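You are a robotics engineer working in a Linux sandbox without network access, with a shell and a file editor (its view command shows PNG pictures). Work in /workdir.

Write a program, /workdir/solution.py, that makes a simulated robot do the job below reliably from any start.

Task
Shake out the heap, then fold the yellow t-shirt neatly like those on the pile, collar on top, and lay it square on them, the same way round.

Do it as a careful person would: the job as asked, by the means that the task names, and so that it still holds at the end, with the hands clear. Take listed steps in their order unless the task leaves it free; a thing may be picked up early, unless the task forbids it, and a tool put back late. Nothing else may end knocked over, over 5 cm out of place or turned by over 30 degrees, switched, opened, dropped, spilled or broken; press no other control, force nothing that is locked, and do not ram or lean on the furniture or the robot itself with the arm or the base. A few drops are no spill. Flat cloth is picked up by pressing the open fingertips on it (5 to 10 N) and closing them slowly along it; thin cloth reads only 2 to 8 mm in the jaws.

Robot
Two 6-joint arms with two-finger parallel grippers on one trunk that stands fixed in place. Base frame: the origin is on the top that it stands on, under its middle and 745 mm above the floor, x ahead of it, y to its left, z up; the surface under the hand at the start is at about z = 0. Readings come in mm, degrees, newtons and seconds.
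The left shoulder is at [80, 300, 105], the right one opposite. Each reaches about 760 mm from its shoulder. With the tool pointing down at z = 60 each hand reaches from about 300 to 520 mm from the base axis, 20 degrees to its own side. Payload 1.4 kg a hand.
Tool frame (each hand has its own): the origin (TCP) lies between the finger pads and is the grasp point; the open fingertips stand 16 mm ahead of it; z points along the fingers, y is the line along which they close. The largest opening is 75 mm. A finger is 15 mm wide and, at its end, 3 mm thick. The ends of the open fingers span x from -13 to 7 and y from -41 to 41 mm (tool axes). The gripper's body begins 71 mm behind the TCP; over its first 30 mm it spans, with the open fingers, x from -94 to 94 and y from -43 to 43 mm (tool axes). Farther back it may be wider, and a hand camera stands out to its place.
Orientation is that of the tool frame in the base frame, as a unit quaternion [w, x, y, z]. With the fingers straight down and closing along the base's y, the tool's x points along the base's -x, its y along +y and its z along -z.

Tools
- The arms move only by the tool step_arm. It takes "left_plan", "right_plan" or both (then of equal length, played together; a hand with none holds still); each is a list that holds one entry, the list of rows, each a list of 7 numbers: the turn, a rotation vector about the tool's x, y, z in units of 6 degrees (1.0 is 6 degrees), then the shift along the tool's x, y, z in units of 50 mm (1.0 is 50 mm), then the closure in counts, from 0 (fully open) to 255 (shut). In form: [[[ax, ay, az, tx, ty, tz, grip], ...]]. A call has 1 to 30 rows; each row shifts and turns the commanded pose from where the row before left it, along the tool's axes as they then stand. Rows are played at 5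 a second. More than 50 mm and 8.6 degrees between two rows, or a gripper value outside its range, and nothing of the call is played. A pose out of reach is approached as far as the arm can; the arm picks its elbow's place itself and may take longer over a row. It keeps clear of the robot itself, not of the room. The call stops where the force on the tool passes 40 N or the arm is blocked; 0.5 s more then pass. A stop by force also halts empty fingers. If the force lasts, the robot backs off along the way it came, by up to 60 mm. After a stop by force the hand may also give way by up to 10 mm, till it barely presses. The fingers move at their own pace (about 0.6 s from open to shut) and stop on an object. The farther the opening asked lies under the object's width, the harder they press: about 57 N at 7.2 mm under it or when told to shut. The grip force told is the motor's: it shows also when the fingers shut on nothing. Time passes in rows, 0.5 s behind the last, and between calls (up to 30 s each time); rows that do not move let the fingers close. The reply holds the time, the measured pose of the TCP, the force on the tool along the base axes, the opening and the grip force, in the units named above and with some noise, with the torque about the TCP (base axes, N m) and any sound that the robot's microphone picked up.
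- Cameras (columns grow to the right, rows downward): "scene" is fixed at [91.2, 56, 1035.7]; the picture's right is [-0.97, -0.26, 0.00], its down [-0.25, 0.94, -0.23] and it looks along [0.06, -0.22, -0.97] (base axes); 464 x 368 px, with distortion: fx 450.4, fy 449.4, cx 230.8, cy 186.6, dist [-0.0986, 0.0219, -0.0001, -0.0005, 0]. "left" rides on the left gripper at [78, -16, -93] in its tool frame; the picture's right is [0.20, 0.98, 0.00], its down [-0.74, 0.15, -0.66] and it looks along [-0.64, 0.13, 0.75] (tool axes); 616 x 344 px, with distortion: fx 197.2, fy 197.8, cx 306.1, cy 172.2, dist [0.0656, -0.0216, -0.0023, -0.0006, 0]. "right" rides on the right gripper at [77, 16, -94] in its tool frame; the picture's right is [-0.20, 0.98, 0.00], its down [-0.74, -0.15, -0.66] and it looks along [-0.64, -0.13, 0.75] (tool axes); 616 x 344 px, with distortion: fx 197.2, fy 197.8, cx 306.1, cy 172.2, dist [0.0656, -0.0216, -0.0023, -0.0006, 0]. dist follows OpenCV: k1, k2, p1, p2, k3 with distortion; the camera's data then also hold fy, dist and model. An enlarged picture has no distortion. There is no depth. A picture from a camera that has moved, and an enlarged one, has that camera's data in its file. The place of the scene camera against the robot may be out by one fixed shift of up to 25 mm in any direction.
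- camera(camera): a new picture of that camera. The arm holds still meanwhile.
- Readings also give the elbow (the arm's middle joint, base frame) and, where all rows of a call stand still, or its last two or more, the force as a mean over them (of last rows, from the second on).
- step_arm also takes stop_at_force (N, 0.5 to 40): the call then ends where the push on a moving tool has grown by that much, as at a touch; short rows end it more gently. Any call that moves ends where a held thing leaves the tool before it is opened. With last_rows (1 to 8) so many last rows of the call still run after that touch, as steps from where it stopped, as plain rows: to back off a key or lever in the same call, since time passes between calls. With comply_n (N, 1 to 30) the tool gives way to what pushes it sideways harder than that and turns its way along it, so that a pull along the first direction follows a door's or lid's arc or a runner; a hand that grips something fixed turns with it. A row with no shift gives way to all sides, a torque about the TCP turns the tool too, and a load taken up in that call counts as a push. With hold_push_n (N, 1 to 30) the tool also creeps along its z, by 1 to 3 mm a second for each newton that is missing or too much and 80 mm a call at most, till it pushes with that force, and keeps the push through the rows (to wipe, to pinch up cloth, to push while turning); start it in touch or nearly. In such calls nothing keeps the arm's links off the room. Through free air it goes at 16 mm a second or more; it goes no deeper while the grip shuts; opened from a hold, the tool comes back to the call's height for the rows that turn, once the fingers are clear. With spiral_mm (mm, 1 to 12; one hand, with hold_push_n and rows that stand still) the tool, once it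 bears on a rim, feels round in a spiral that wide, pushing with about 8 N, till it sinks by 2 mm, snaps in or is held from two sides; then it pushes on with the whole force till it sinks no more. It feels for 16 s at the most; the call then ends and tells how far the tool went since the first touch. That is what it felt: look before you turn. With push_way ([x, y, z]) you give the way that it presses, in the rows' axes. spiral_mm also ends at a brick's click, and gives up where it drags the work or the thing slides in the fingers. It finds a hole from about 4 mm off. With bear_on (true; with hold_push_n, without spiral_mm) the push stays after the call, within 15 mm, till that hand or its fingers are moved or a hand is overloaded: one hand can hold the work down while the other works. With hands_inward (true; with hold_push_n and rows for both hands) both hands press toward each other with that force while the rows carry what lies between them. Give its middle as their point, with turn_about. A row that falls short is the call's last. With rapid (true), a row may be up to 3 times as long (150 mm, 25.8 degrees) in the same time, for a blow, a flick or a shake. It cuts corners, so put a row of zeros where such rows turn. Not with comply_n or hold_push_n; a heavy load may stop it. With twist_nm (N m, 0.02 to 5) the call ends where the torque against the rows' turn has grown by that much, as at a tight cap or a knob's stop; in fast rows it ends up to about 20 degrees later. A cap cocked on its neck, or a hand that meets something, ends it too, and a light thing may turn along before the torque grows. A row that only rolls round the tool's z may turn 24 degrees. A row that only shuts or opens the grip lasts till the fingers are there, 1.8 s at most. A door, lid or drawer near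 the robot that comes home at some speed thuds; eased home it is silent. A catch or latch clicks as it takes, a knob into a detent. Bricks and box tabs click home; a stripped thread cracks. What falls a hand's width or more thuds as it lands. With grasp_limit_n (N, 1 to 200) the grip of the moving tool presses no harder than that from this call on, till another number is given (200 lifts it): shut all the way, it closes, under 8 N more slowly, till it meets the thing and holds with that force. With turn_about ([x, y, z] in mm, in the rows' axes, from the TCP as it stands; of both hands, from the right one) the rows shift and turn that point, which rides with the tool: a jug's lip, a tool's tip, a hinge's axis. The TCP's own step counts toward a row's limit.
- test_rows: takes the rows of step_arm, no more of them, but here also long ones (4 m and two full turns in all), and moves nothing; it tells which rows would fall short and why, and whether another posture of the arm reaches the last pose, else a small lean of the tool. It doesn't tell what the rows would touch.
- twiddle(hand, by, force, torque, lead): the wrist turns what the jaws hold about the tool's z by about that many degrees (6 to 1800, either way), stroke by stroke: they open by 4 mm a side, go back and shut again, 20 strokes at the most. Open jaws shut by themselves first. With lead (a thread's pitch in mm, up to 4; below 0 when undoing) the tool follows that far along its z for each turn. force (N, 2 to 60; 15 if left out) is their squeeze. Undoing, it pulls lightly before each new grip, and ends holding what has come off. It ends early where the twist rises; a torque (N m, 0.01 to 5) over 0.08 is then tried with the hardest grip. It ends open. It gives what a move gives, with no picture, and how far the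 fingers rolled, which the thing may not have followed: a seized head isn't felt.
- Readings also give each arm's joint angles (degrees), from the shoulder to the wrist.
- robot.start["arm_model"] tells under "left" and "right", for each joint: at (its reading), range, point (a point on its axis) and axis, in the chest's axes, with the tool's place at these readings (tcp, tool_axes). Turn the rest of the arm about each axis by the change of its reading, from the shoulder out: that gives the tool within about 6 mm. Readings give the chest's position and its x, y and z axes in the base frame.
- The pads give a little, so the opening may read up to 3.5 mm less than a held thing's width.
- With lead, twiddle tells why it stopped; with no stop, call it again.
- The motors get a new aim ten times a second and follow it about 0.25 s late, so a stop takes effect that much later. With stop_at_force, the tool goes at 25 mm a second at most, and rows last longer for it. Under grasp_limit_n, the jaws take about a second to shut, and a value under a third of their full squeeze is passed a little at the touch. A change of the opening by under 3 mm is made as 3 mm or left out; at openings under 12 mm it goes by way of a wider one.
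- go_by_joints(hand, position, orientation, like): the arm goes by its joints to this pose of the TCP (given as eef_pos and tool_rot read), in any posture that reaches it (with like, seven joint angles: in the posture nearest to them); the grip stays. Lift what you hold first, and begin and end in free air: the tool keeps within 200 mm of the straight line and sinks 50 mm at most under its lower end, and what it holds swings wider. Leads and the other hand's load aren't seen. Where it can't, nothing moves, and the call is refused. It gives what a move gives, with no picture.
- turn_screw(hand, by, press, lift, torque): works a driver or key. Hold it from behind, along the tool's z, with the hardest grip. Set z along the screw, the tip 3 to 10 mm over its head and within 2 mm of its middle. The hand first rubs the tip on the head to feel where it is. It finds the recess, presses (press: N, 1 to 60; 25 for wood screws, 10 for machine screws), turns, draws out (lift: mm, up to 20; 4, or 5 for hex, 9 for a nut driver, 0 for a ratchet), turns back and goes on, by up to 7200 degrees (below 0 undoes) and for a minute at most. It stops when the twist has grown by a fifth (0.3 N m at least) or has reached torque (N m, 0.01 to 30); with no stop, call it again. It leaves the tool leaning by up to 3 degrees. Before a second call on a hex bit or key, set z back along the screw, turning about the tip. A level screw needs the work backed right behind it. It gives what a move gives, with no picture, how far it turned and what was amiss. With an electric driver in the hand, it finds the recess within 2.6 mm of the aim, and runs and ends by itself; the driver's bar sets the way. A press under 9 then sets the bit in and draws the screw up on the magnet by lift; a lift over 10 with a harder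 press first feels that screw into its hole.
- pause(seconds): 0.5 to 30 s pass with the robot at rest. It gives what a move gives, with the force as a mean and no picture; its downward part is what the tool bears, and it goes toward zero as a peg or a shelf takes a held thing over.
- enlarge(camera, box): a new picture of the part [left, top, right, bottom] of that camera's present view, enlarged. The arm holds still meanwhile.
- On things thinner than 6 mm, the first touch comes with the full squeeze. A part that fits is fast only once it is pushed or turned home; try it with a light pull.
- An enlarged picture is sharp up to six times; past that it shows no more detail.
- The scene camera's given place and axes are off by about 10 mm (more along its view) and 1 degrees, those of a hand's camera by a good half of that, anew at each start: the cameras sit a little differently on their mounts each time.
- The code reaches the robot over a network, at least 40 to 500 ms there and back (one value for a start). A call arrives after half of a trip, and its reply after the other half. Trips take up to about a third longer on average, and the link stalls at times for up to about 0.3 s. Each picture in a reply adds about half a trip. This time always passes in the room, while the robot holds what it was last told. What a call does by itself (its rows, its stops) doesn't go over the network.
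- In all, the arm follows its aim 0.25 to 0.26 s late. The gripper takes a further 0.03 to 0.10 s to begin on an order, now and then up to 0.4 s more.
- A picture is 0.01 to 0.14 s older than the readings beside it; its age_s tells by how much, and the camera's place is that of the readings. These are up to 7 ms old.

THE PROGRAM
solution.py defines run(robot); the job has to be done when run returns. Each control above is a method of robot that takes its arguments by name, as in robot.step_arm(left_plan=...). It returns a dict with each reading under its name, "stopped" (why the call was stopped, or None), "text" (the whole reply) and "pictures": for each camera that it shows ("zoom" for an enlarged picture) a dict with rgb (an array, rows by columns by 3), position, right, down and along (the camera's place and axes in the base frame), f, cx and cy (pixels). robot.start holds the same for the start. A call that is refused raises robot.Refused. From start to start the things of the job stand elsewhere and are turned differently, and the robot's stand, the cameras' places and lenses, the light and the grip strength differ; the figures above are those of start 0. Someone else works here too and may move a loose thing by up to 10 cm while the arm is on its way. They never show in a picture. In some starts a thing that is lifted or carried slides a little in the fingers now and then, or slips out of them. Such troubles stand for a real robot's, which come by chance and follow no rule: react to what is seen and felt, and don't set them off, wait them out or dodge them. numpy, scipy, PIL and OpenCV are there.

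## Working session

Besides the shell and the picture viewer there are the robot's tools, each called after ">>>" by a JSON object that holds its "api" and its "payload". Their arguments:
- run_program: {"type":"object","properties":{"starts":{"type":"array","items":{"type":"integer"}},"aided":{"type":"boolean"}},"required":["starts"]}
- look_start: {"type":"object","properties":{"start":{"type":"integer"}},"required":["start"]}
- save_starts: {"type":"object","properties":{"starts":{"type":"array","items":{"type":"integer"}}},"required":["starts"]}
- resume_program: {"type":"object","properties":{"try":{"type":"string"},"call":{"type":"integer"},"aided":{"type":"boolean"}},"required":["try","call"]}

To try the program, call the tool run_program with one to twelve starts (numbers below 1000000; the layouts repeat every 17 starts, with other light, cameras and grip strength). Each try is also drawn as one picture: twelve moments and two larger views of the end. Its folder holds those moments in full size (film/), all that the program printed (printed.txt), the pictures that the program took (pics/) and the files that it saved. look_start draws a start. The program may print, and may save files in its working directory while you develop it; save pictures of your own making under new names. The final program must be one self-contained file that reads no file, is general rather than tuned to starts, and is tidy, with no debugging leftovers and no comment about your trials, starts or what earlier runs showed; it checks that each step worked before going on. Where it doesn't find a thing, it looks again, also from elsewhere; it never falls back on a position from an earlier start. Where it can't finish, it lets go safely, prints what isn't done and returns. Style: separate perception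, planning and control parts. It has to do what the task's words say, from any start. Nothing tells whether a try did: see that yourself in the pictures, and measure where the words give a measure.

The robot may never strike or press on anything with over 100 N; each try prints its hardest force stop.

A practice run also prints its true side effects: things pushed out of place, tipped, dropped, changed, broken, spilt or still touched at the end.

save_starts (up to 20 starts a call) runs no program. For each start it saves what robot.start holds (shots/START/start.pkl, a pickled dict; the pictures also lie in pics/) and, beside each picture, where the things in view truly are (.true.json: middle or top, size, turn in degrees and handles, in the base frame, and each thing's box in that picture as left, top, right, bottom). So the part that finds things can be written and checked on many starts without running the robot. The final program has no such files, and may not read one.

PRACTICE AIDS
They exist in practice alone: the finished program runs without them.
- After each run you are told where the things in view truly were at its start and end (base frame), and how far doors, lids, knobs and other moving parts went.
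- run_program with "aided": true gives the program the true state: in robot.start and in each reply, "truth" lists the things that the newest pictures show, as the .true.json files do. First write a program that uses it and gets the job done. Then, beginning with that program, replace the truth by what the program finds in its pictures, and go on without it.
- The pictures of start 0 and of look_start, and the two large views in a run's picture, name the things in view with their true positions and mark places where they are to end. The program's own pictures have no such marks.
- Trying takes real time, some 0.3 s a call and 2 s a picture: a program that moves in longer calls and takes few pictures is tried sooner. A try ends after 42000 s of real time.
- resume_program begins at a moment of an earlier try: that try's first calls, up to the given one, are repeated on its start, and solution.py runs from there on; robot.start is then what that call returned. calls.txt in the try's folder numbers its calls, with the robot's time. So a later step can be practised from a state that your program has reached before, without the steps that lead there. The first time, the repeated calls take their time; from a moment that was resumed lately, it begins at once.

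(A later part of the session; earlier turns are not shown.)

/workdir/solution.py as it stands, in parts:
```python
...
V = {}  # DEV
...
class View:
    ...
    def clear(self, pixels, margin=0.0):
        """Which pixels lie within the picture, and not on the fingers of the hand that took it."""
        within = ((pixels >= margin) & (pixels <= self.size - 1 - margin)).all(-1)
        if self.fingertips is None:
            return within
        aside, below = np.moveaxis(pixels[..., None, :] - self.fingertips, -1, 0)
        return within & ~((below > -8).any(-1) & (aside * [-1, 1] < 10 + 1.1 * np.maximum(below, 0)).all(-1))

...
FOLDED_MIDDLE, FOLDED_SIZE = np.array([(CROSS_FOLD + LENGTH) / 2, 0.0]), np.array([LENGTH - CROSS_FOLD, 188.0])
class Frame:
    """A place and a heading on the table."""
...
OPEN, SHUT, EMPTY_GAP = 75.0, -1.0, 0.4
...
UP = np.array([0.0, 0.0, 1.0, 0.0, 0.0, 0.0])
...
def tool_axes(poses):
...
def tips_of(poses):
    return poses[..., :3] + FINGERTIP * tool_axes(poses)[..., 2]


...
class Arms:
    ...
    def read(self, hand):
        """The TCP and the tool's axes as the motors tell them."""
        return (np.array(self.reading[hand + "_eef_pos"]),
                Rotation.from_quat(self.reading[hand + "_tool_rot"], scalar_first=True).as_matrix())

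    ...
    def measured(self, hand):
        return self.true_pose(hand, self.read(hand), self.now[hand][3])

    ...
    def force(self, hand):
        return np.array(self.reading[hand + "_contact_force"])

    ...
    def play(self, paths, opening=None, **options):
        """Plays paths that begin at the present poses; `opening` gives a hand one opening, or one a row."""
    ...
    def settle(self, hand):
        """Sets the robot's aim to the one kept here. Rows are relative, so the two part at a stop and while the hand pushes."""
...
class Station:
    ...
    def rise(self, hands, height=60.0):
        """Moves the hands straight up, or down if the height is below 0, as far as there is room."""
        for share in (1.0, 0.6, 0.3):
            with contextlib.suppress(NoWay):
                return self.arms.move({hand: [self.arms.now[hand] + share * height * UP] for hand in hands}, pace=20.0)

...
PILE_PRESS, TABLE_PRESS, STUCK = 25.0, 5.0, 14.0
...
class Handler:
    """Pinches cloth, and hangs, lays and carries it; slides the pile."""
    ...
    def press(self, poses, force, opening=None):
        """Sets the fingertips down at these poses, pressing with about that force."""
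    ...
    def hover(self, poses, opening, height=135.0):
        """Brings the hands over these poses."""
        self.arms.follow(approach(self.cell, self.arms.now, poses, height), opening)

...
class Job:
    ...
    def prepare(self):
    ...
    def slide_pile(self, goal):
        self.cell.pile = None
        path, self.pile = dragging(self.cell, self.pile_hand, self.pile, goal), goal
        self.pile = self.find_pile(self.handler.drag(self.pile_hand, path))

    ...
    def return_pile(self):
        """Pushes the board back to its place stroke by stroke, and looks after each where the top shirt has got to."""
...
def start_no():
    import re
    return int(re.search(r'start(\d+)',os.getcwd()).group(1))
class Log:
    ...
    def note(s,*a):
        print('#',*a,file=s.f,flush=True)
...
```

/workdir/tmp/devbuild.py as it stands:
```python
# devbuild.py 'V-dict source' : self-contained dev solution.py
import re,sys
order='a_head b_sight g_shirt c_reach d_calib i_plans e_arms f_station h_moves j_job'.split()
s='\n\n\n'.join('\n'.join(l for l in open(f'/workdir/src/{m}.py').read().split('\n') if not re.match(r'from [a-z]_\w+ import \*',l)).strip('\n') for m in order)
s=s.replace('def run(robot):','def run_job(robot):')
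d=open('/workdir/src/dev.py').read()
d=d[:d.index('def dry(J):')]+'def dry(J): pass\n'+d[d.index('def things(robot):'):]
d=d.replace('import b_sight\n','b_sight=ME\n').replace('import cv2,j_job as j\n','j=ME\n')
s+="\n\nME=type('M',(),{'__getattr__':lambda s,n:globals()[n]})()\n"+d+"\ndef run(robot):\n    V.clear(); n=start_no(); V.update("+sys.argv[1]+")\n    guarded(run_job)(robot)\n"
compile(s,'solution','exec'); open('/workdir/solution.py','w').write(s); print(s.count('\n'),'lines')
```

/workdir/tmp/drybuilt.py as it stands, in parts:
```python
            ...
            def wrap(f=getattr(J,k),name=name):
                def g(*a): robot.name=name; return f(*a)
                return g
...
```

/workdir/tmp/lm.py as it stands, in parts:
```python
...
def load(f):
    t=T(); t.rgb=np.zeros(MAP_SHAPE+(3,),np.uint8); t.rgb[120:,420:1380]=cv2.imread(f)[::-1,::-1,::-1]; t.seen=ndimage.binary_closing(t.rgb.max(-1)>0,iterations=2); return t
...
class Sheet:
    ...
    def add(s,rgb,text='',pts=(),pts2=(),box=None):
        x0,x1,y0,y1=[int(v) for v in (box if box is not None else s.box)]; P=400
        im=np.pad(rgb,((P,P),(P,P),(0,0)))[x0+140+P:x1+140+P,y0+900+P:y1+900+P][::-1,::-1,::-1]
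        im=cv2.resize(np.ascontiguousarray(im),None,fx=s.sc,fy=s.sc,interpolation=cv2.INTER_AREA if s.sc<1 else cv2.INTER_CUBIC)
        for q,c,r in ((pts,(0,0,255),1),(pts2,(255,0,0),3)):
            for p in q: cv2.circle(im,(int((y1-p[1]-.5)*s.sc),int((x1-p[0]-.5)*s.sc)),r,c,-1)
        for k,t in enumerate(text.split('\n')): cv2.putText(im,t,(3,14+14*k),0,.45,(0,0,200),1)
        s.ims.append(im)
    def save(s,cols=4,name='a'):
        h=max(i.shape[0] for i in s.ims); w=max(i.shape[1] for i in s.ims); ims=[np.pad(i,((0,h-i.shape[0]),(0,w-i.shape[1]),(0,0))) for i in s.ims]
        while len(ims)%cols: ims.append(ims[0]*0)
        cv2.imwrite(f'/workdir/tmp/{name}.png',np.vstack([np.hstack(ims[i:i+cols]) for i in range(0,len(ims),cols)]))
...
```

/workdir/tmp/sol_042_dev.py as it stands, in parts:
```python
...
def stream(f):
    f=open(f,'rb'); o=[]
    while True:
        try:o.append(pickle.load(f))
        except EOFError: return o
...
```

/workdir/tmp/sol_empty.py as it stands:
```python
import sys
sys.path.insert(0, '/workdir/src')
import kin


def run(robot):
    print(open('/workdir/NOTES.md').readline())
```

View /workdir/tmp/a.png

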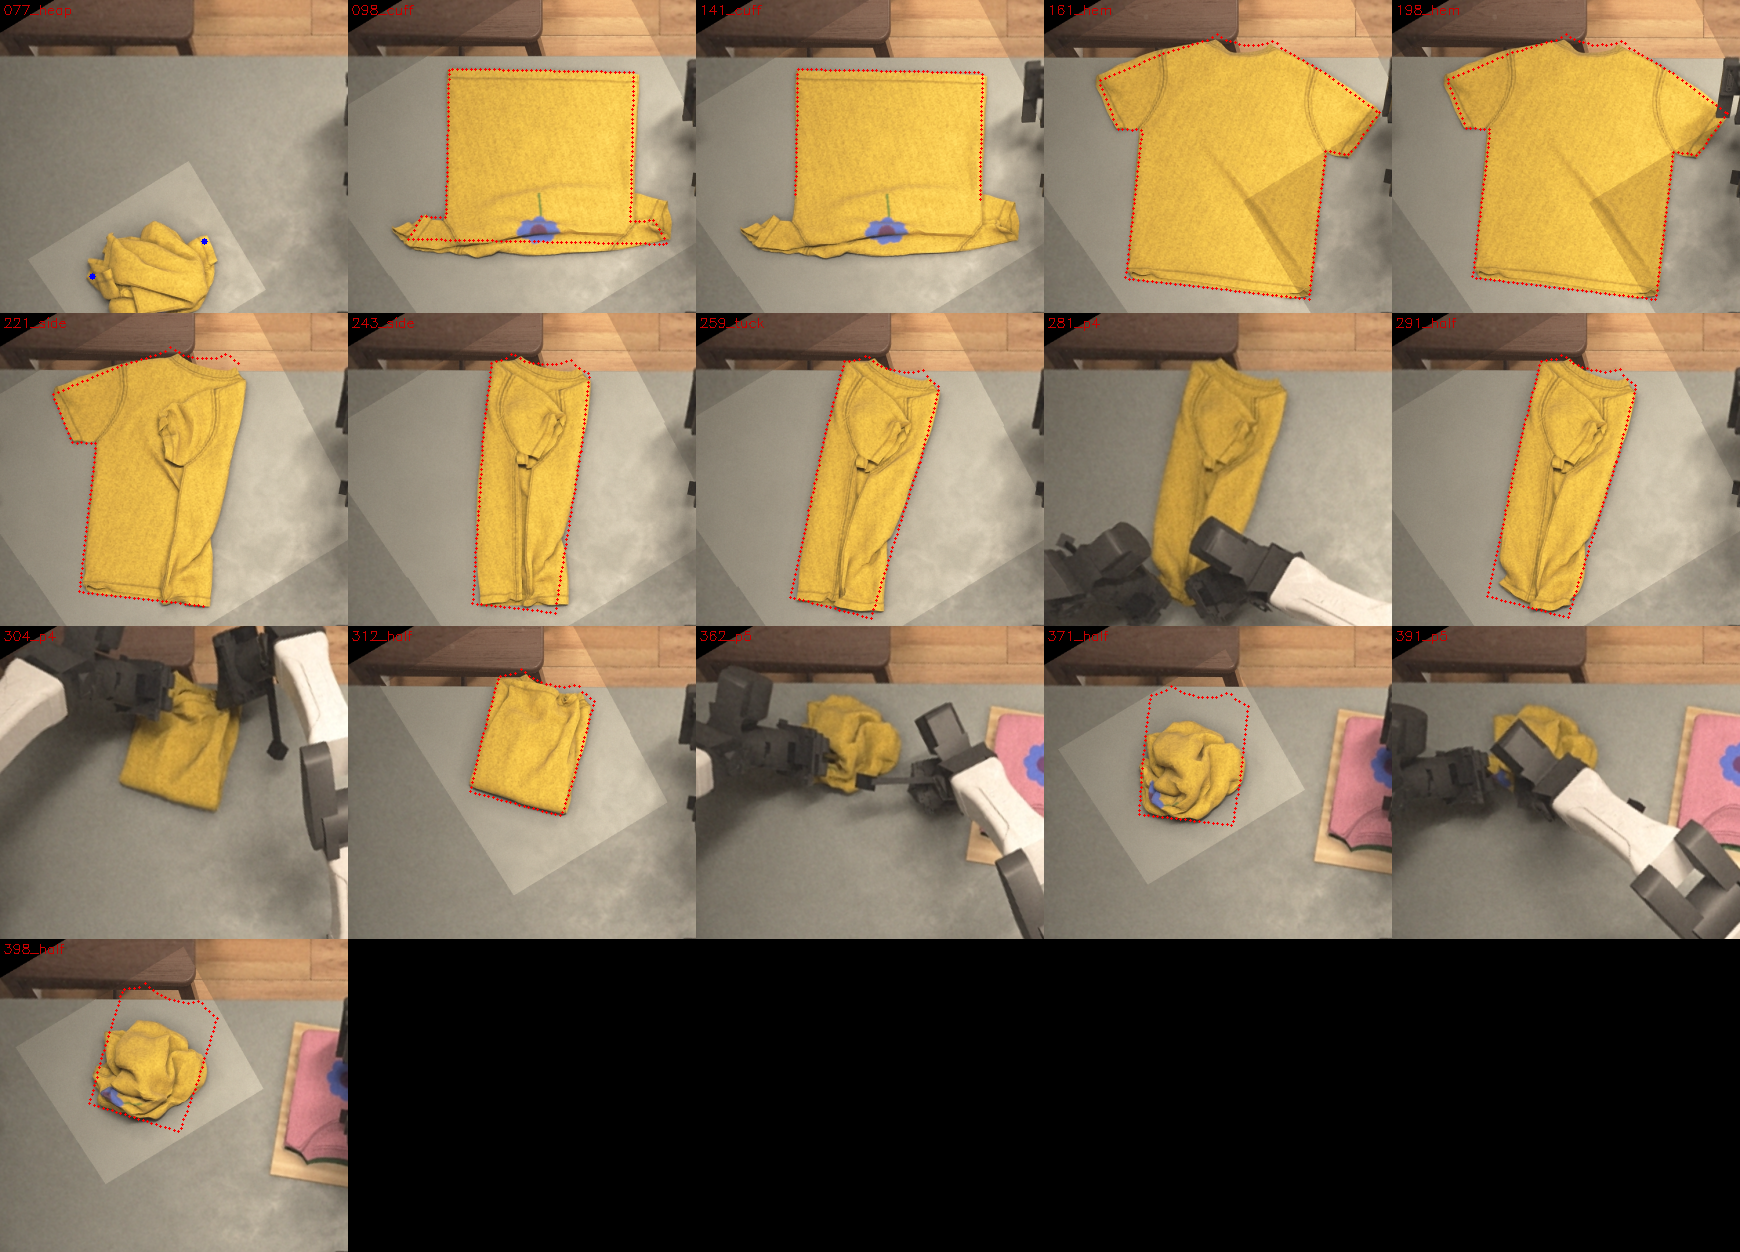

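```bash
cd /workdir/tmp; sed -n 417,458p ../runs/042_start216/log.txt | grep -v camera | cut -c1-260; cat > y3.py <<'E'
from lm import *
S=Sheet(.5,(60,640,-290,290))
for d in sorted(glob.glob('/workdir/runs/03[78]_start*')+glob.glob('/workdir/runs/04[02]_start*')):
    M=stream(d+'/maps.pkl'); M=[m for m in M if m[0][8:-4] in('side','tuck')]
    for k,m in enumerate(M):
        if m[0][8:-4]=='tuck':
            for q in (M[k-1],m): S.add(load(d+'/'+q[0]).rgb,d[-12:]+' '+q[0][4:-4],q[2][1][::3])
print(len(S.ims)); S.save(6)
E
python y3.py
```

```text
# take {'left': array([ 391.7,   82.5,   15.7, -104.9,    4.7,  -38.5]), 'right': array([351.1, -76.4,  16.3, -77.9,  11.7,  14.8])} {'right': array([ 420.2, -389.8,   84.8, -125.2,    6.9,    9.8]), 'left': array([ 444.2, -202.3,   79.8, -116.2,   11.1,  -59.
340 step_arm real=2761 t=459.7 right_plan=4 left_plan=4 rapid=True | l [377.0, 83.3, 27.5] F=[1, 0, 1] gap=48.2 | r [339.8, -75.4, 27.6] F=[0, 0, 2] gap=54.0
341 step_arm real=2775 t=460.5 right_plan=1 left_plan=1 | l [376.7, 83.4, 26.1] F=[1, 4, 10] gap=48.2 | r [339.6, -75.1, 26.5] F=[-1, -3, 7] gap=54.0
342 step_arm real=2793 t=461.3 right_plan=1 | r [339.3, -75.1, 26.0] F=[-1, -3, 12] gap=53.8
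343 step_arm real=2813 t=462.2 right_plan=2 left_plan=2 | l [371.6, 85.2, 23.5] F=[-6, 10, 24] gap=30.1 | r [349.3, -70.8, 25.5] F=[-4, -7, 14] gap=33.7
# mid right 0.6 6.5 short 5.9 [-4.5 -6.7 14. ] 33.7
# mid left 0.9 21.4 short 20.5 [-5.6  9.6 23.5] 30.1
344 step_arm real=2831 t=463.2 left_plan=2 | l [373.2, 85.2, 23.6] F=[-9, 8, 16] gap=30.2
# mid right 0.6 6.5 short 5.9 [-5.7 -6.5 13.8] 33.7
# mid left 0.9 28.5 short 19.4 [-9.2  8.4 16.1] 30.2
345 step_arm real=2849 t=464.2 left_plan=2 | l [380.3, 83.2, 24.2] F=[-5, 4, 8] gap=30.1
# mid right 0.6 6.5 short 5.9 [-5.5 -6.7 15.5] 33.7
# mid left 0.9 28.9 short 12.1 [-4.6  4.5  8.4] 30.1
346 step_arm real=2893 t=466.0 right_plan=4 left_plan=4 | l [400.8, 76.3, 25.2] F=[1, 0, 1] gap=4.1 | r [367.9, -63.5, 27.6] F=[-2, -3, 8] gap=6.5
# pinched right Scoop 48 lag -5.0 gap 6.5 [3.5 7.9 2.6]
# pinched left Scoop 48 lag -2.7 gap 4.1 [ 2.2 -2.1  2. ]
347 step_arm real=2924 t=467.4 left_plan=1 | l [403.5, 76.2, 26.1] F=[1, 1, 1] gap=11.0
348 step_arm real=2947 t=468.4 left_plan=2 | l [399.5, 80.2, 47.8] F=[-1, 1, -1] gap=11.0
349 step_arm real=2974 t=469.7 left_plan=1 rapid=True | l [381.0, 82.9, 88.6] F=[0, 0, 1] gap=59.9
350 step_arm real=3004 t=471.0 left_plan=4 rapid=True | l [379.3, 78.5, 29.2] F=[-1, 2, 6] gap=59.8
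351 step_arm real=3020 t=471.8 left_plan=1 | l [378.8, 78.0, 28.8] F=[-1, 3, 10] gap=59.8
352 step_arm real=3040 t=472.8 left_plan=2 | l [373.4, 80.0, 24.7] F=[-5, 12, 25] gap=37.1
# mid left 1.3 22.4 short 21.1 [-5.1 11.5 25.3] 37.1
353 step_arm real=3059 t=473.7 left_plan=2 | l [374.7, 80.0, 24.6] F=[-10, 10, 20] gap=37.3
# mid left 1.3 30.2 short 20.4 [-9.6  9.7 20.2] 37.3
354 step_arm real=3080 t=474.7 left_plan=2 | l [393.0, 73.8, 27.2] F=[-2, 1, 1] gap=36.7
# mid left 1.3 18.3 short 0.4 [-1.7  0.9  0.9] 36.7
355 step_arm real=3110 t=476.1 left_plan=4 | l [404.9, 70.8, 27.2] F=[2, 0, 2] gap=8.5
# pinched left Scoop 48 lag -4.1 gap 8.5 [ 7.2 -7.9  3.8]
358 step_arm real=3169 t=479.4 right_plan=24 left_plan=24 rapid=True | l [452.6, 65.6, 288.5] F=[1, 0, -1] gap=5.2 | r [425.5, -114.7, 296.2] F=[1, 0, 0] gap=0.0 STOP stopped in row 11 (right hand): the held thing left the tool; the commanded pose is now th
359 step_arm real=3212 t=482.0 right_plan=10 left_plan=10 rapid=True | l [413.2, 70.9, 39.4] F=[-2, 2, 6] gap=5.2 | r [364.3, -71.4, 27.0] F=[0, 0, 0] gap=0.0
363 step_arm real=3251 t=483.8 right_plan=3 left_plan=3 | l [394.1, 74.5, 44.8] F=[3, -1, 2] gap=42.5 | r [347.5, -72.6, 37.4] F=[3, 1, 0] gap=38.0
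# opened [38, 38] [0.0, 5.2]
366 step_arm real=3272 t=485.1 right_plan=3 left_plan=3 rapid=True | l [359.4, 85.0, 78.5] F=[1, -1, 0] gap=42.7 | r [323.9, -77.9, 76.4] F=[0, 0, -1] gap=38.0
# Missed the shirt slipped from the fingers
24
```

View /workdir/tmp/a.png

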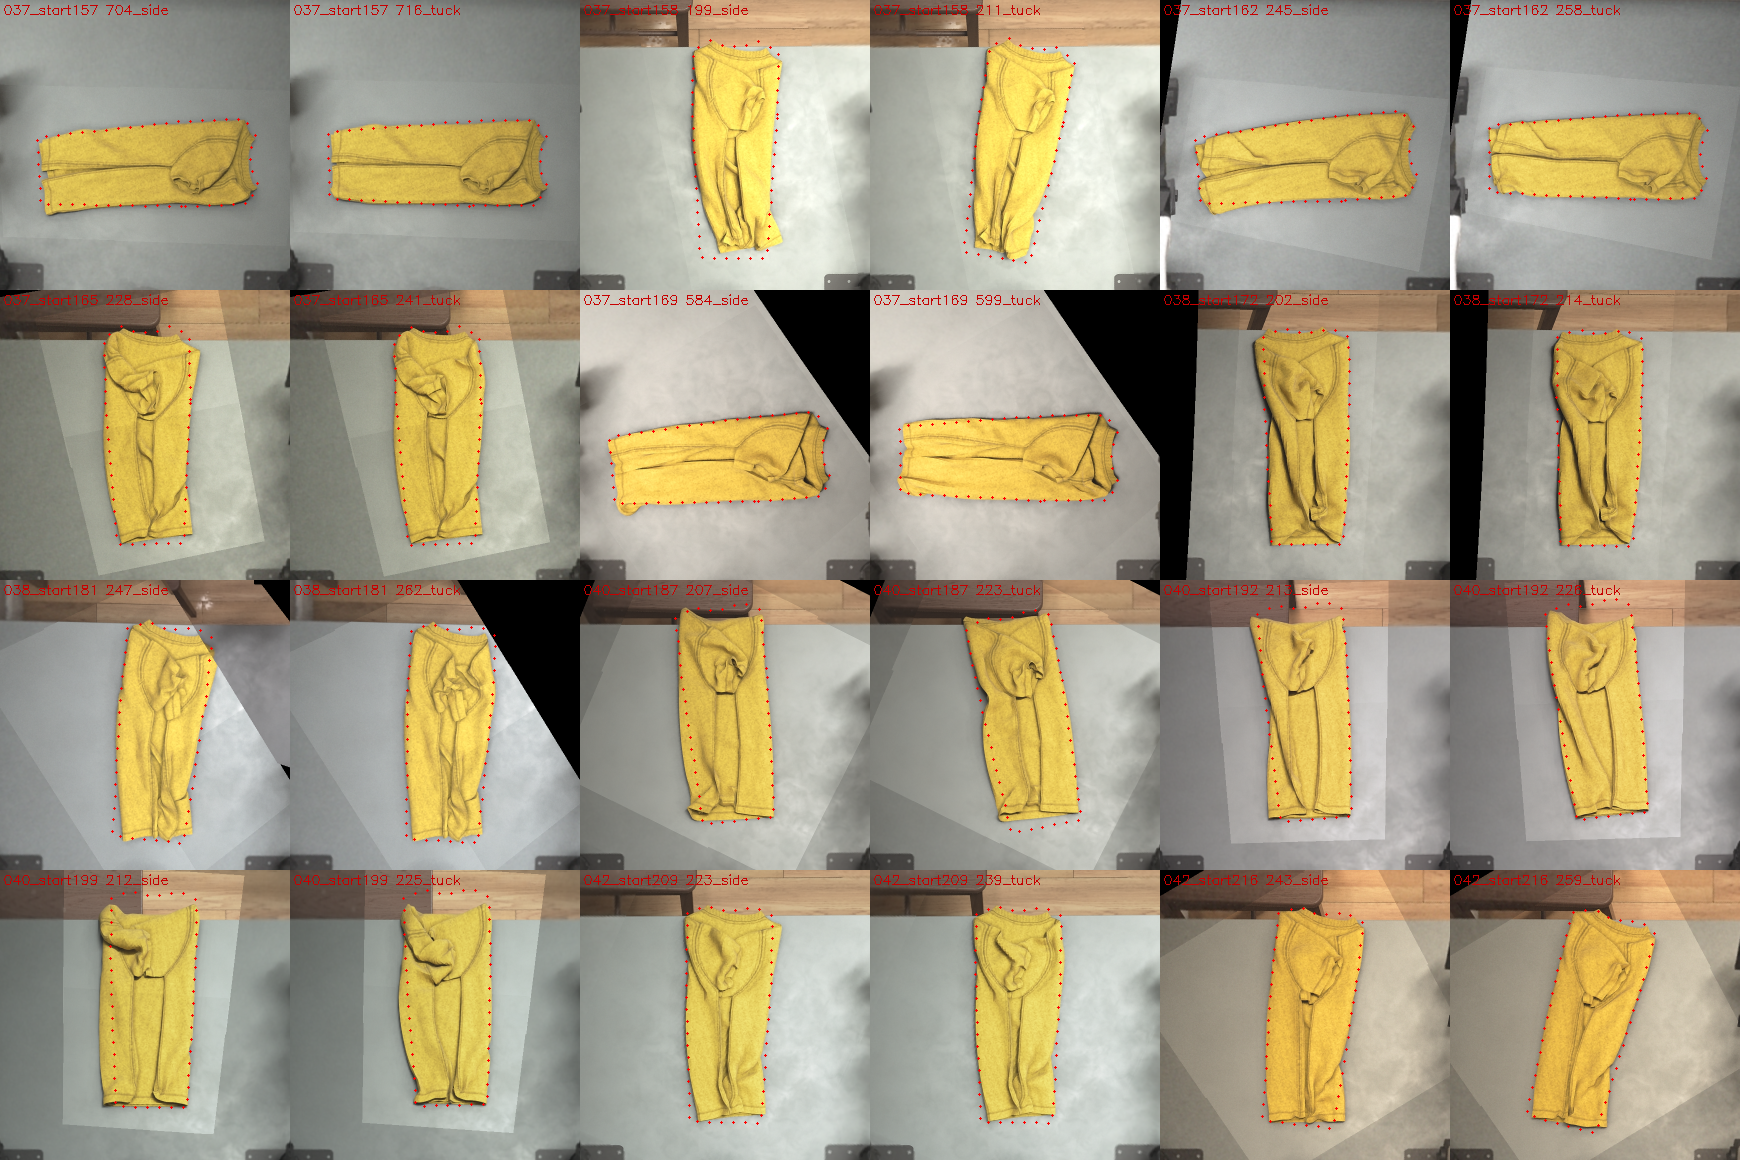

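```bash
cd /workdir; cat src/f_station.py; cat tmp/ed.py
```

```text
from d_calib import *
from e_arms import *
from i_plans import *
# =============================================================================
# Control: looking and calibrating
# =============================================================================

GLANCES = ((380, 320, 90, 40), (360, 310, 105, 45), (380, 280, 45, 20))
SPOTS = ((385, 250, None), (370, 250, -90), (460, 240, 0), (470, 180, None), (430, 110, 80), (480, -40, -40),
         (320, -130, 30), (270, 30, -20), (380, 20, -90))


class Station:
    """The robot's senses and its basic moves."""

    def __init__(self, robot):
        self.robot = robot
        self.arms = Arms(robot)
        self.cell = self.arms.cell
        self.calibration = Calibration(View(robot.start["pictures"]["scene"]))

    def travel(self, targets, height=130.0, opening=None):
        """Brings empty hands to new poses over the top of what lies on the table."""
        for more in (0.0, 60.0):
            legs = self.cell.route(self.arms.now, targets, height + more)
            if legs is None:
                break
            with contextlib.suppress(Bumped):
                return self.arms.follow(legs, opening)
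        raise NoWay(f"no clear path for the {' and '.join(targets)} hand")

    def rise(self, hands, height=60.0):
        """Moves the hands straight up, or down if the height is below 0, as far as there is room."""
        for share in (1.0, 0.6, 0.3):
            with contextlib.suppress(NoWay):
                return self.arms.move({hand: [self.arms.now[hand] + share * height * UP] for hand in hands}, pace=20.0)

    def park(self, hands=tuple(SIDE)):
        away = {hand: park_pose(hand) for hand in hands if abs(self.arms.now[hand] - park_pose(hand)).max() > 25}
        if away:
            self.travel(away)

    def stand_clear(self, hand):
        """Takes both hands away from the pile while it stands before this one."""
        self.travel({hand: pose([300, 480 * SIDE[hand]], 170, 40 * SIDE[hand], 20), OTHER[hand]: park_pose(OTHER[hand])}, 170)

    def withdraw(self):
        self.travel({hand: park_pose(hand) + 100 * (side == self.cell.open_side) * UP for hand, side in SIDE.items()}, 170,
                    dict.fromkeys(SIDE, OPEN))

    def other_arm(self, hand):
        return self.cell.obstacle(OTHER[hand], self.arms.now[OTHER[hand]])

    def picture(self, camera):
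        return self.robot.camera(camera=camera)["pictures"][camera]

    def scene(self):
        return self.calibration.scene_view(self.picture("scene"))

    def zoom(self, scene, middle, scale):
        half = scene.size / scale / 2
        middle = np.clip(middle, half, scene.size - half)
        box = [int(round(v)) for v in (*(middle - half), *(middle + half))]
        return self.calibration.scene_view(self.robot.enlarge(camera="scene", box=box)["pictures"]["zoom"])

    def hand_view(self, hand):
        return self.calibration.hand_view(self.picture(hand), hand, self.arms.read(hand), self.arms.gap(hand))

    def view_from_above(self, hand, point, radius=PILE_RADIUS):
        for target in viewing_poses(self.cell, hand, point, radius, self.other_arm(hand)):
            with contextlib.suppress(NoWay):
                self.travel({hand: target}, 190, {hand: SHUT})
                return self.hand_view(hand)
        raise NoWay("the hand's camera cannot get over what it should see")

    def scene_map(self, colour, z, scale=3.2):
        """The level z, from the scene picture and enlarged tiles of the shirt of that colour."""
        scene = self.scene()
        pixels = scene.pixels(at_height(Cloth([TableMap([scene], z)], colour).outline, z))
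        low, high = np.maximum(pixels.min(0) - 6, 0), np.minimum(pixels.max(0) + 6, scene.size)
        counts = np.ceil((high - low) / (scene.size / scale - 3)).astype(int)
        tiles = [self.zoom(scene, low + (high - low) * (np.array(tile) + 0.5) / counts, scale) for tile in np.ndindex(*counts)]
        return TableMap([scene, *tiles], z)

    def look(self, z=4.0):
        """The yellow shirt on the table; a hand's camera shows what the scene camera's view cuts off."""
        self.park()
        maps = [self.scene_map(yellow, z)]
        cloth = Cloth(maps)
        for _ in range(2):
            cut = cloth.outline[largest_patch(~lookup(cloth.seen, cloth.outline))]
            if len(cut) < 25:
                break
            point = cut.mean(0) + 30 * unit(cut.mean(0) - cloth.centre)
            hand = "left" if point[1] + 100 * self.cell.open_side > 0 else "right"
            with contextlib.suppress(NoWay):
                maps.append(TableMap([self.view_from_above(hand, point, 70.0)], z))
                cloth = Cloth(maps)
                self.park()
        return cloth

    def look_at_pile(self, hand, place, colour, z):
        """The top shirt of the pile near a place; that hand's camera shows what the scene camera cannot."""
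        maps, rim = [], place + PILE_RADIUS * direction(np.arange(0, 360, 30)).T
        if abs(place[1]) < 380:
            with contextlib.suppress(Setback):
                self.stand_clear(hand)
                maps.append(self.scene_map(colour, z))
        if not maps or not lookup(maps[0].seen, rim).all():
            maps.append(TableMap([self.view_from_above(hand, place)], z))
        return Cloth(maps, colour)

    def spot_pile(self):
        """Glances to both sides with the hand cameras; gives the hand on the pile's side and about where the pile is."""
        for x, y, spin, way in GLANCES:
            self.travel({hand: np.array([x, y * side, 150, spin * side, *(60 * direction(way * side))])
                         for hand, side in SIDE.items()})
            found = {hand: patch_in(View(self.picture(hand)), pink, PILE_TOP + 20) for hand in SIDE}
            self.robot.note('spotted', found)  # DEV
            hand = max(found, key=lambda hand: found[hand][0])
            if found[hand][0] > 3000:
                way = found[hand][1] - foot(hand)
                return hand, foot(hand) + np.clip(np.linalg.norm(way), 300, 400) * unit(way)
        raise Setback("the pile is nowhere to be seen")

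    def touch_table(self, hand):
        """Lowers the shut fingers until they meet the table."""
        above = self.arms.now[hand] - (tips_of(self.arms.now[hand])[2] - 34) * UP
        if self.arms.now[hand][2] > above[2] + 10:
            self.arms.move({hand: [above]}, pace=20.0, firm=[0])
        self.arms.play({hand: above - np.linspace(0, tips_of(above)[2] + 16, 12)[:, None] * UP}, stop_at_force=6)
        tcp, axes = self.arms.read(hand)
        if self.arms.reading["stopped"] and tcp[2] + FINGERTIP * axes[2, 2] < 30:
            self.calibration.add_touch(hand, (tcp, axes))

    def sight_fingertips(self, hand, scene):
        tool, tip = self.arms.read(hand), tips_of(self.arms.now[hand])
        if scene.shows(tip, 4):
            zoom = self.zoom(scene, scene.pixels(tip), 4.5)
            pixel = find_fingertips(zoom, *tool)
            if pixel is not None:
                self.calibration.add_sighting(hand, tool, zoom.rays(pixel)[0])

    def calibrate(self, pile):
        """Shows the fingertips to the scene camera and touches the table with them, clear of shirt and pile."""
        self.park()
        scene = self.scene()
        cloth = Cloth([TableMap([scene])])
        for hand, side in SIDE.items():
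            for x, y, way in SPOTS:
                spot = np.array([x, y * side])
                bare = lookup(cloth.inside, spot) < -85
                tip = np.array([*spot, (36.0 if way is None else 70.0) if bare else 150.0])
                if way is None:
                    target = on_tips(pose(spot, tip[2], bearing(spot - foot(hand)), 6.0)) if bare else None
                else:
                    target = showing_pose(self.cell, hand, tip, way * side, scene.position, self.other_arm(hand))
                if target is None:
                    continue
                balls = self.cell.obstacle(hand, target)[0]
                over = np.maximum(lookup(cloth.inside, balls) + 30, PILE_RADIUS - np.linalg.norm(balls[:, :2] - pile, axis=1))
                if bare and ((balls[:, 2] - BALL_RADII < 100) & (over + BALL_RADII > 0))[:-1].any():
                    bare, target = False, target + (150.0 - tip[2]) * UP
                with contextlib.suppress(Setback):
                    self.travel({hand: target}, opening={hand: SHUT})
                    if way is not None:
                        self.sight_fingertips(hand, scene)
                    if bare:
                        self.touch_table(hand)
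            self.park([hand])
        self.calibration.fit()
        self.arms.set_offsets(self.calibration.offsets)

    def survey(self, cloth, frame, count):
        """Betters the calibration by looking at the shirt's flat edge with the hands' cameras."""
        points, outward = flat_edge(cloth, frame)
        if len(points) < 25:
            return
        shots = {hand: [] for hand in SIDE}
        for hand in SIDE:
            for target in survey_poses(self.cell, hand, self.arms.now, points, outward, count):
                with contextlib.suppress(NoWay):
                    self.travel({hand: target}, 90, {hand: OPEN})
                    shots[hand].append((self.arms.read(hand), self.picture(hand)))
            self.park([hand])
        self.calibration.add_survey(shots, points, outward)
        self.arms.set_offsets(self.calibration.offsets)
        self.robot.keep('state', self.cell.offsets, self.calibration.values)  # DEV
        self.robot.note('survey', [len(e) for e in self.calibration.evidence.values()], self.calibration.values * Calibration.SPREAD)  # DEV
def sub(f,a,b):
    f='/workdir/src/'+f+'.py'; s=open(f).read(); assert s.count(a)==1,(f,a,s.count(a)); open(f,'w').write(s.replace(a,b))
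def part(f,a,b,new):
    f='/workdir/src/'+f+'.py'; s=open(f).read(); i=s.index(a); j=s.index(b,i) if b else len(s); open(f,'w').write(s[:i]+new+s[j:])
```

```bash
cd /workdir; cat > tmp/pushtest.py <<'E'

MODE={}
def push_test(self, hand, path, way):
    arms=self.arms; R=self.station.robot; height=lambda: tips_of(arms.measured(hand))[2]
    self.hover({hand: path[0] + 70 * UP}, {hand: SHUT}, 190.0)
    self.press({hand: path[0]}, TABLE_PRESS + 2)
    z0=min(height(),2.0); log=[(round(tips_of(arms.now[hand])[2]-z0,1),round(height()-z0,1),*arms.force(hand).round())]
    def rec(): log.append((round(tips_of(arms.now[hand])[2]-z0,1),round(height()-z0,1),round(-arms.force(hand)[:2]@way),round(arms.force(hand)[2])))
    stop=''
    try:
        if MODE['kind']=='skim':
            level=z0+MODE['skim']; shift=level-tips_of(arms.now[hand])[2]
            marks=[0,*range(6,len(path)-2,3),len(path)-1]
            for a,b in zip(marks,marks[1:]):
                part=path[a:b+1]
                arms.play({hand: part-part[0]+arms.now[hand]+np.minimum(np.arange(len(part)),1)[:,None]*shift*UP}); rec()
                shift=np.clip(0.8*(level-height()),-3,3)
        else:
            for a in range(0,len(path)-1,5):
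                part=path[a:a+6]
                arms.play({hand: part-part[0]+arms.now[hand]},hold_push_n=MODE['n'],push_way=(tool_axes(arms.now[hand]).T@[0,0,-1.]).tolist()); rec()
    except Bumped: stop='BUMP'
    R.note('stroke',MODE['name'],hand,'z0',round(z0,1),stop,[tuple(float(v) for v in l) for l in log], 'lag',(tips_of(path[-1])-tips_of(arms.measured(hand)))[:2], path[-1])
    arms.play({hand: arms.now[hand] + np.c_[[0, 15, 35, 45]] * np.r_[-way, 0.4, 0, 0, 0]})
    self.station.rise([hand], 100.0)
    arms.settle(hand)
Handler.push=push_test
MODES=[dict(name='A',kind='skim',skim=2.5,cants=(17.,24.,10.)),dict(name='B',kind='hold',n=2.0,cants=(17.,24.,10.)),dict(name='C',kind='skim',skim=2.5,cants=(24.,17.,10.))]
def run_job(robot):
    J=Job(robot); J.prepare(); J.home=J.pile; g=J.cell.open_side
    for k in range(3):
        MODE.clear(); MODE.update(MODES[(k+start_no())%3]); globals()['PUSH_CANTS']=MODE['cants']
        goal=Frame([414,310],np.clip(15,J.home.heading-24,J.home.heading+24),FOLDED_MIDDLE) if g>0 else Frame([375,-330],J.home.heading+np.clip(wrap(182-J.home.heading),-24,24),FOLDED_MIDDLE)
        try:
            J.slide_pile(goal); robot.note('MODE',MODE['name']); J.return_pile()
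        except Setback as e: robot.note('Setback',e)
        except robot.Refused as e: robot.note('REFUSED',e); J.station.rise([J.pile_hand],100.)
E
python tmp/devbuild.py 'once=1' && python - <<'E'
s=open('/workdir/solution.py').read()
i=s.index('\ndef run(robot):\n    V.clear()')
s=s[:i]+open('/workdir/tmp/pushtest.py').read()+s[i:]
s+="\nopen('/workdir/tmp/sol_empty.py').read()\n"   # a test build, not a candidate for the final program
open('/workdir/solution.py','w').write(s)
E
cd tmp; timeout 300 python drybuilt.py /workdir/solution.py 0 3 2>&1 | tail; grep "stroke\|MODE\|Setback\|Error" f_start0/log.txt | cut -c1-250 | head -12; cat drybuilt.py
```

```text
2457 lines
0 sim 57.4 cpu 4.8  ['File "/workdir/solution.py", line 2442, in run', 'File "/workdir/solution.py", line 2483, in run_job', 'File "/workdir/solution.py", line 2092, in prepare', 'File "/workdir/solution.py", line 2235, in find_pile', 'File "/workdir/solution.py", line 2230, in see_top', 'File "/workdir/solution.py", line 1748, in look_at_pile', 'File "/workdir/solution.py", line 233, in __init__', 'File "/workdir/solution.py", line 194, in __init__', 'raise Setback(f"the {name} is not in view")', 'sol.Setback: the pink shirt is not in view']
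3 sim 5.0 cpu 1.4  ['File "/workdir/solution.py", line 2442, in run', 'File "/workdir/solution.py", line 2483, in run_job', 'File "/workdir/solution.py", line 2086, in prepare', 'File "/workdir/solution.py", line 1761, in spot_pile', 'raise Setback("the pile is nowhere to be seen")', 'sol.Setback: the pile is nowhere to be seen']
    raise Setback(f"the {name} is not in view")
sol.Setback: the pink shirt is not in view
# drybuilt.py FILE starts : dry run of a merged (dev or tidy) build with made-up looks
import sys,os,time,importlib.util,inspect
sys.path[:0]=['/workdir/tmp','/workdir/src']
import fake,dev,lm
sp=importlib.util.spec_from_file_location('sol',sys.argv[1]);m=importlib.util.module_from_spec(sp);sp.loader.exec_module(m)
for k in ('j_job','f_station'): sys.modules[k]=m
tidy=not hasattr(m,'run_job')
if tidy:
    init=m.Job.__init__
    def hook(J,robot):
        init(J,robot); dev.dry(J)
        for k,name in dict(hang_by_tips='cuff',hang_by_hem='hem',hang_by_flank='flank',fold_sides='side').items():
            def wrap(f=getattr(J,k),name=name):
                def g(*a): robot.name=name; return f(*a)
                return g
            setattr(J,k,wrap())
    m.Job.__init__=hook; run=dev.guarded(m.run)
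else: m.dry=dev.dry; run=m.run
for n in map(int,sys.argv[2:]):
    d=f'/workdir/tmp/f_start{n}';os.system('rm -rf '+d);os.makedirs(d);os.chdir(d);f=fake.Fake(n);t=time.time()
    so=sys.stdout;sys.stdout=open('out.txt','w');run(f);sys.stdout.close();sys.stdout=so
    L=open('log.txt').read(); print(n,'sim',f.r['time_s'],'cpu',round(time.time()-t,1),open('out.txt').read().strip(),[l.strip()[:110] for l in L.strip().split('\n') if 'File "' in l or 'Error' in l or 'etback' in l])
```

```bash
cd /workdir; sed -i 's/    J=Job(robot); J.prepare()/    J=Job(robot); robot.job(J); J.prepare()/' tmp/pushtest.py solution.py; cd tmp; timeout 400 python drybuilt.py /workdir/solution.py 0 3 2>&1 | tail; grep "stroke\|MODE\|Setback\|Error" f_start0/log.txt | cut -c1-250 | head -12
```

```text
0 sim 200.0 cpu 8.4  []
3 sim 260.4 cpu 8.3  []
# MODE A
# stroke A right z0 -2.6  [(0.0, 0.0, 0.0, 0.0, 7.0), (2.2, 2.2, 0.0, 0.0), (2.4, 2.4, 0.0, 0.0), (2.5, 2.5, 0.0, 0.0), (2.5, 2.5, 0.0, 0.0), (2.5, 2.5, 0.0, 0.0)] lag [ 0. -0.] [ 384.9 -360.5   15.3   -0.3   -0.1  -17. ]
# stroke A right z0 -2.6  [(0.0, 0.0, 0.0, 0.0, 7.0), (2.5, 2.5, 0.0, 0.0), (2.5, 2.5, 0.0, 0.0), (2.5, 2.5, 0.0, 0.0), (2.5, 2.5, 0.0, 0.0), (2.5, 2.5, 0.0, 0.0)] lag [ 0. -0.] [ 387.8 -511.6   15.3    1.1    0.3  -17. ]
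# MODE B
# stroke B right z0 -2.7  [(0.0, 0.0, 0.0, 0.0, 7.0), (0.0, 0.0, 0.0, 7.0), (-0.0, -0.0, 0.0, 7.0), (-0.0, -0.0, 0.0, 7.0), (0.0, 0.0, 0.0, 7.0)] lag [0. 0.] [ 381.9 -361.8   15.3   -0.1   -0.   -17. ]
# stroke B right z0 -2.6  [(0.0, 0.0, 0.0, 0.0, 7.0), (0.0, -0.0, 0.0, 7.0), (-0.0, -0.0, 0.0, 7.0), (-0.0, -0.0, 0.0, 7.0), (0.0, 0.0, 0.0, 7.0)] lag [0. 0.] [ 400.6 -511.3   15.3   -0.4   -0.1  -17. ]
# MODE C
# stroke C right z0 -2.4  [(0.0, 0.0, 0.0, 0.0, 6.0), (2.2, 2.2, 0.0, 0.0), (2.1, 2.1, 0.0, 0.0), (2.3, 2.3, 0.0, 0.0), (2.5, 2.5, 0.0, 0.0), (2.5, 2.5, 0.0, 0.0)] lag [-0.  0.] [ 382.5 -354.2   14.6    1.4    0.6  -24. ]
# stroke C right z0 -2.9  [(0.0, 0.0, 0.0, 0.0, 7.0), (2.5, 2.5, 0.0, 0.0), (2.5, 2.5, 0.0, 0.0), (2.5, 2.5, 0.0, 0.0), (2.5, 2.5, 0.0, 0.0), (2.5, 2.5, 0.0, 0.0)] lag [-0.  0.] [ 398.2 -509.6   14.6    0.9    0.4  -24. ]
```

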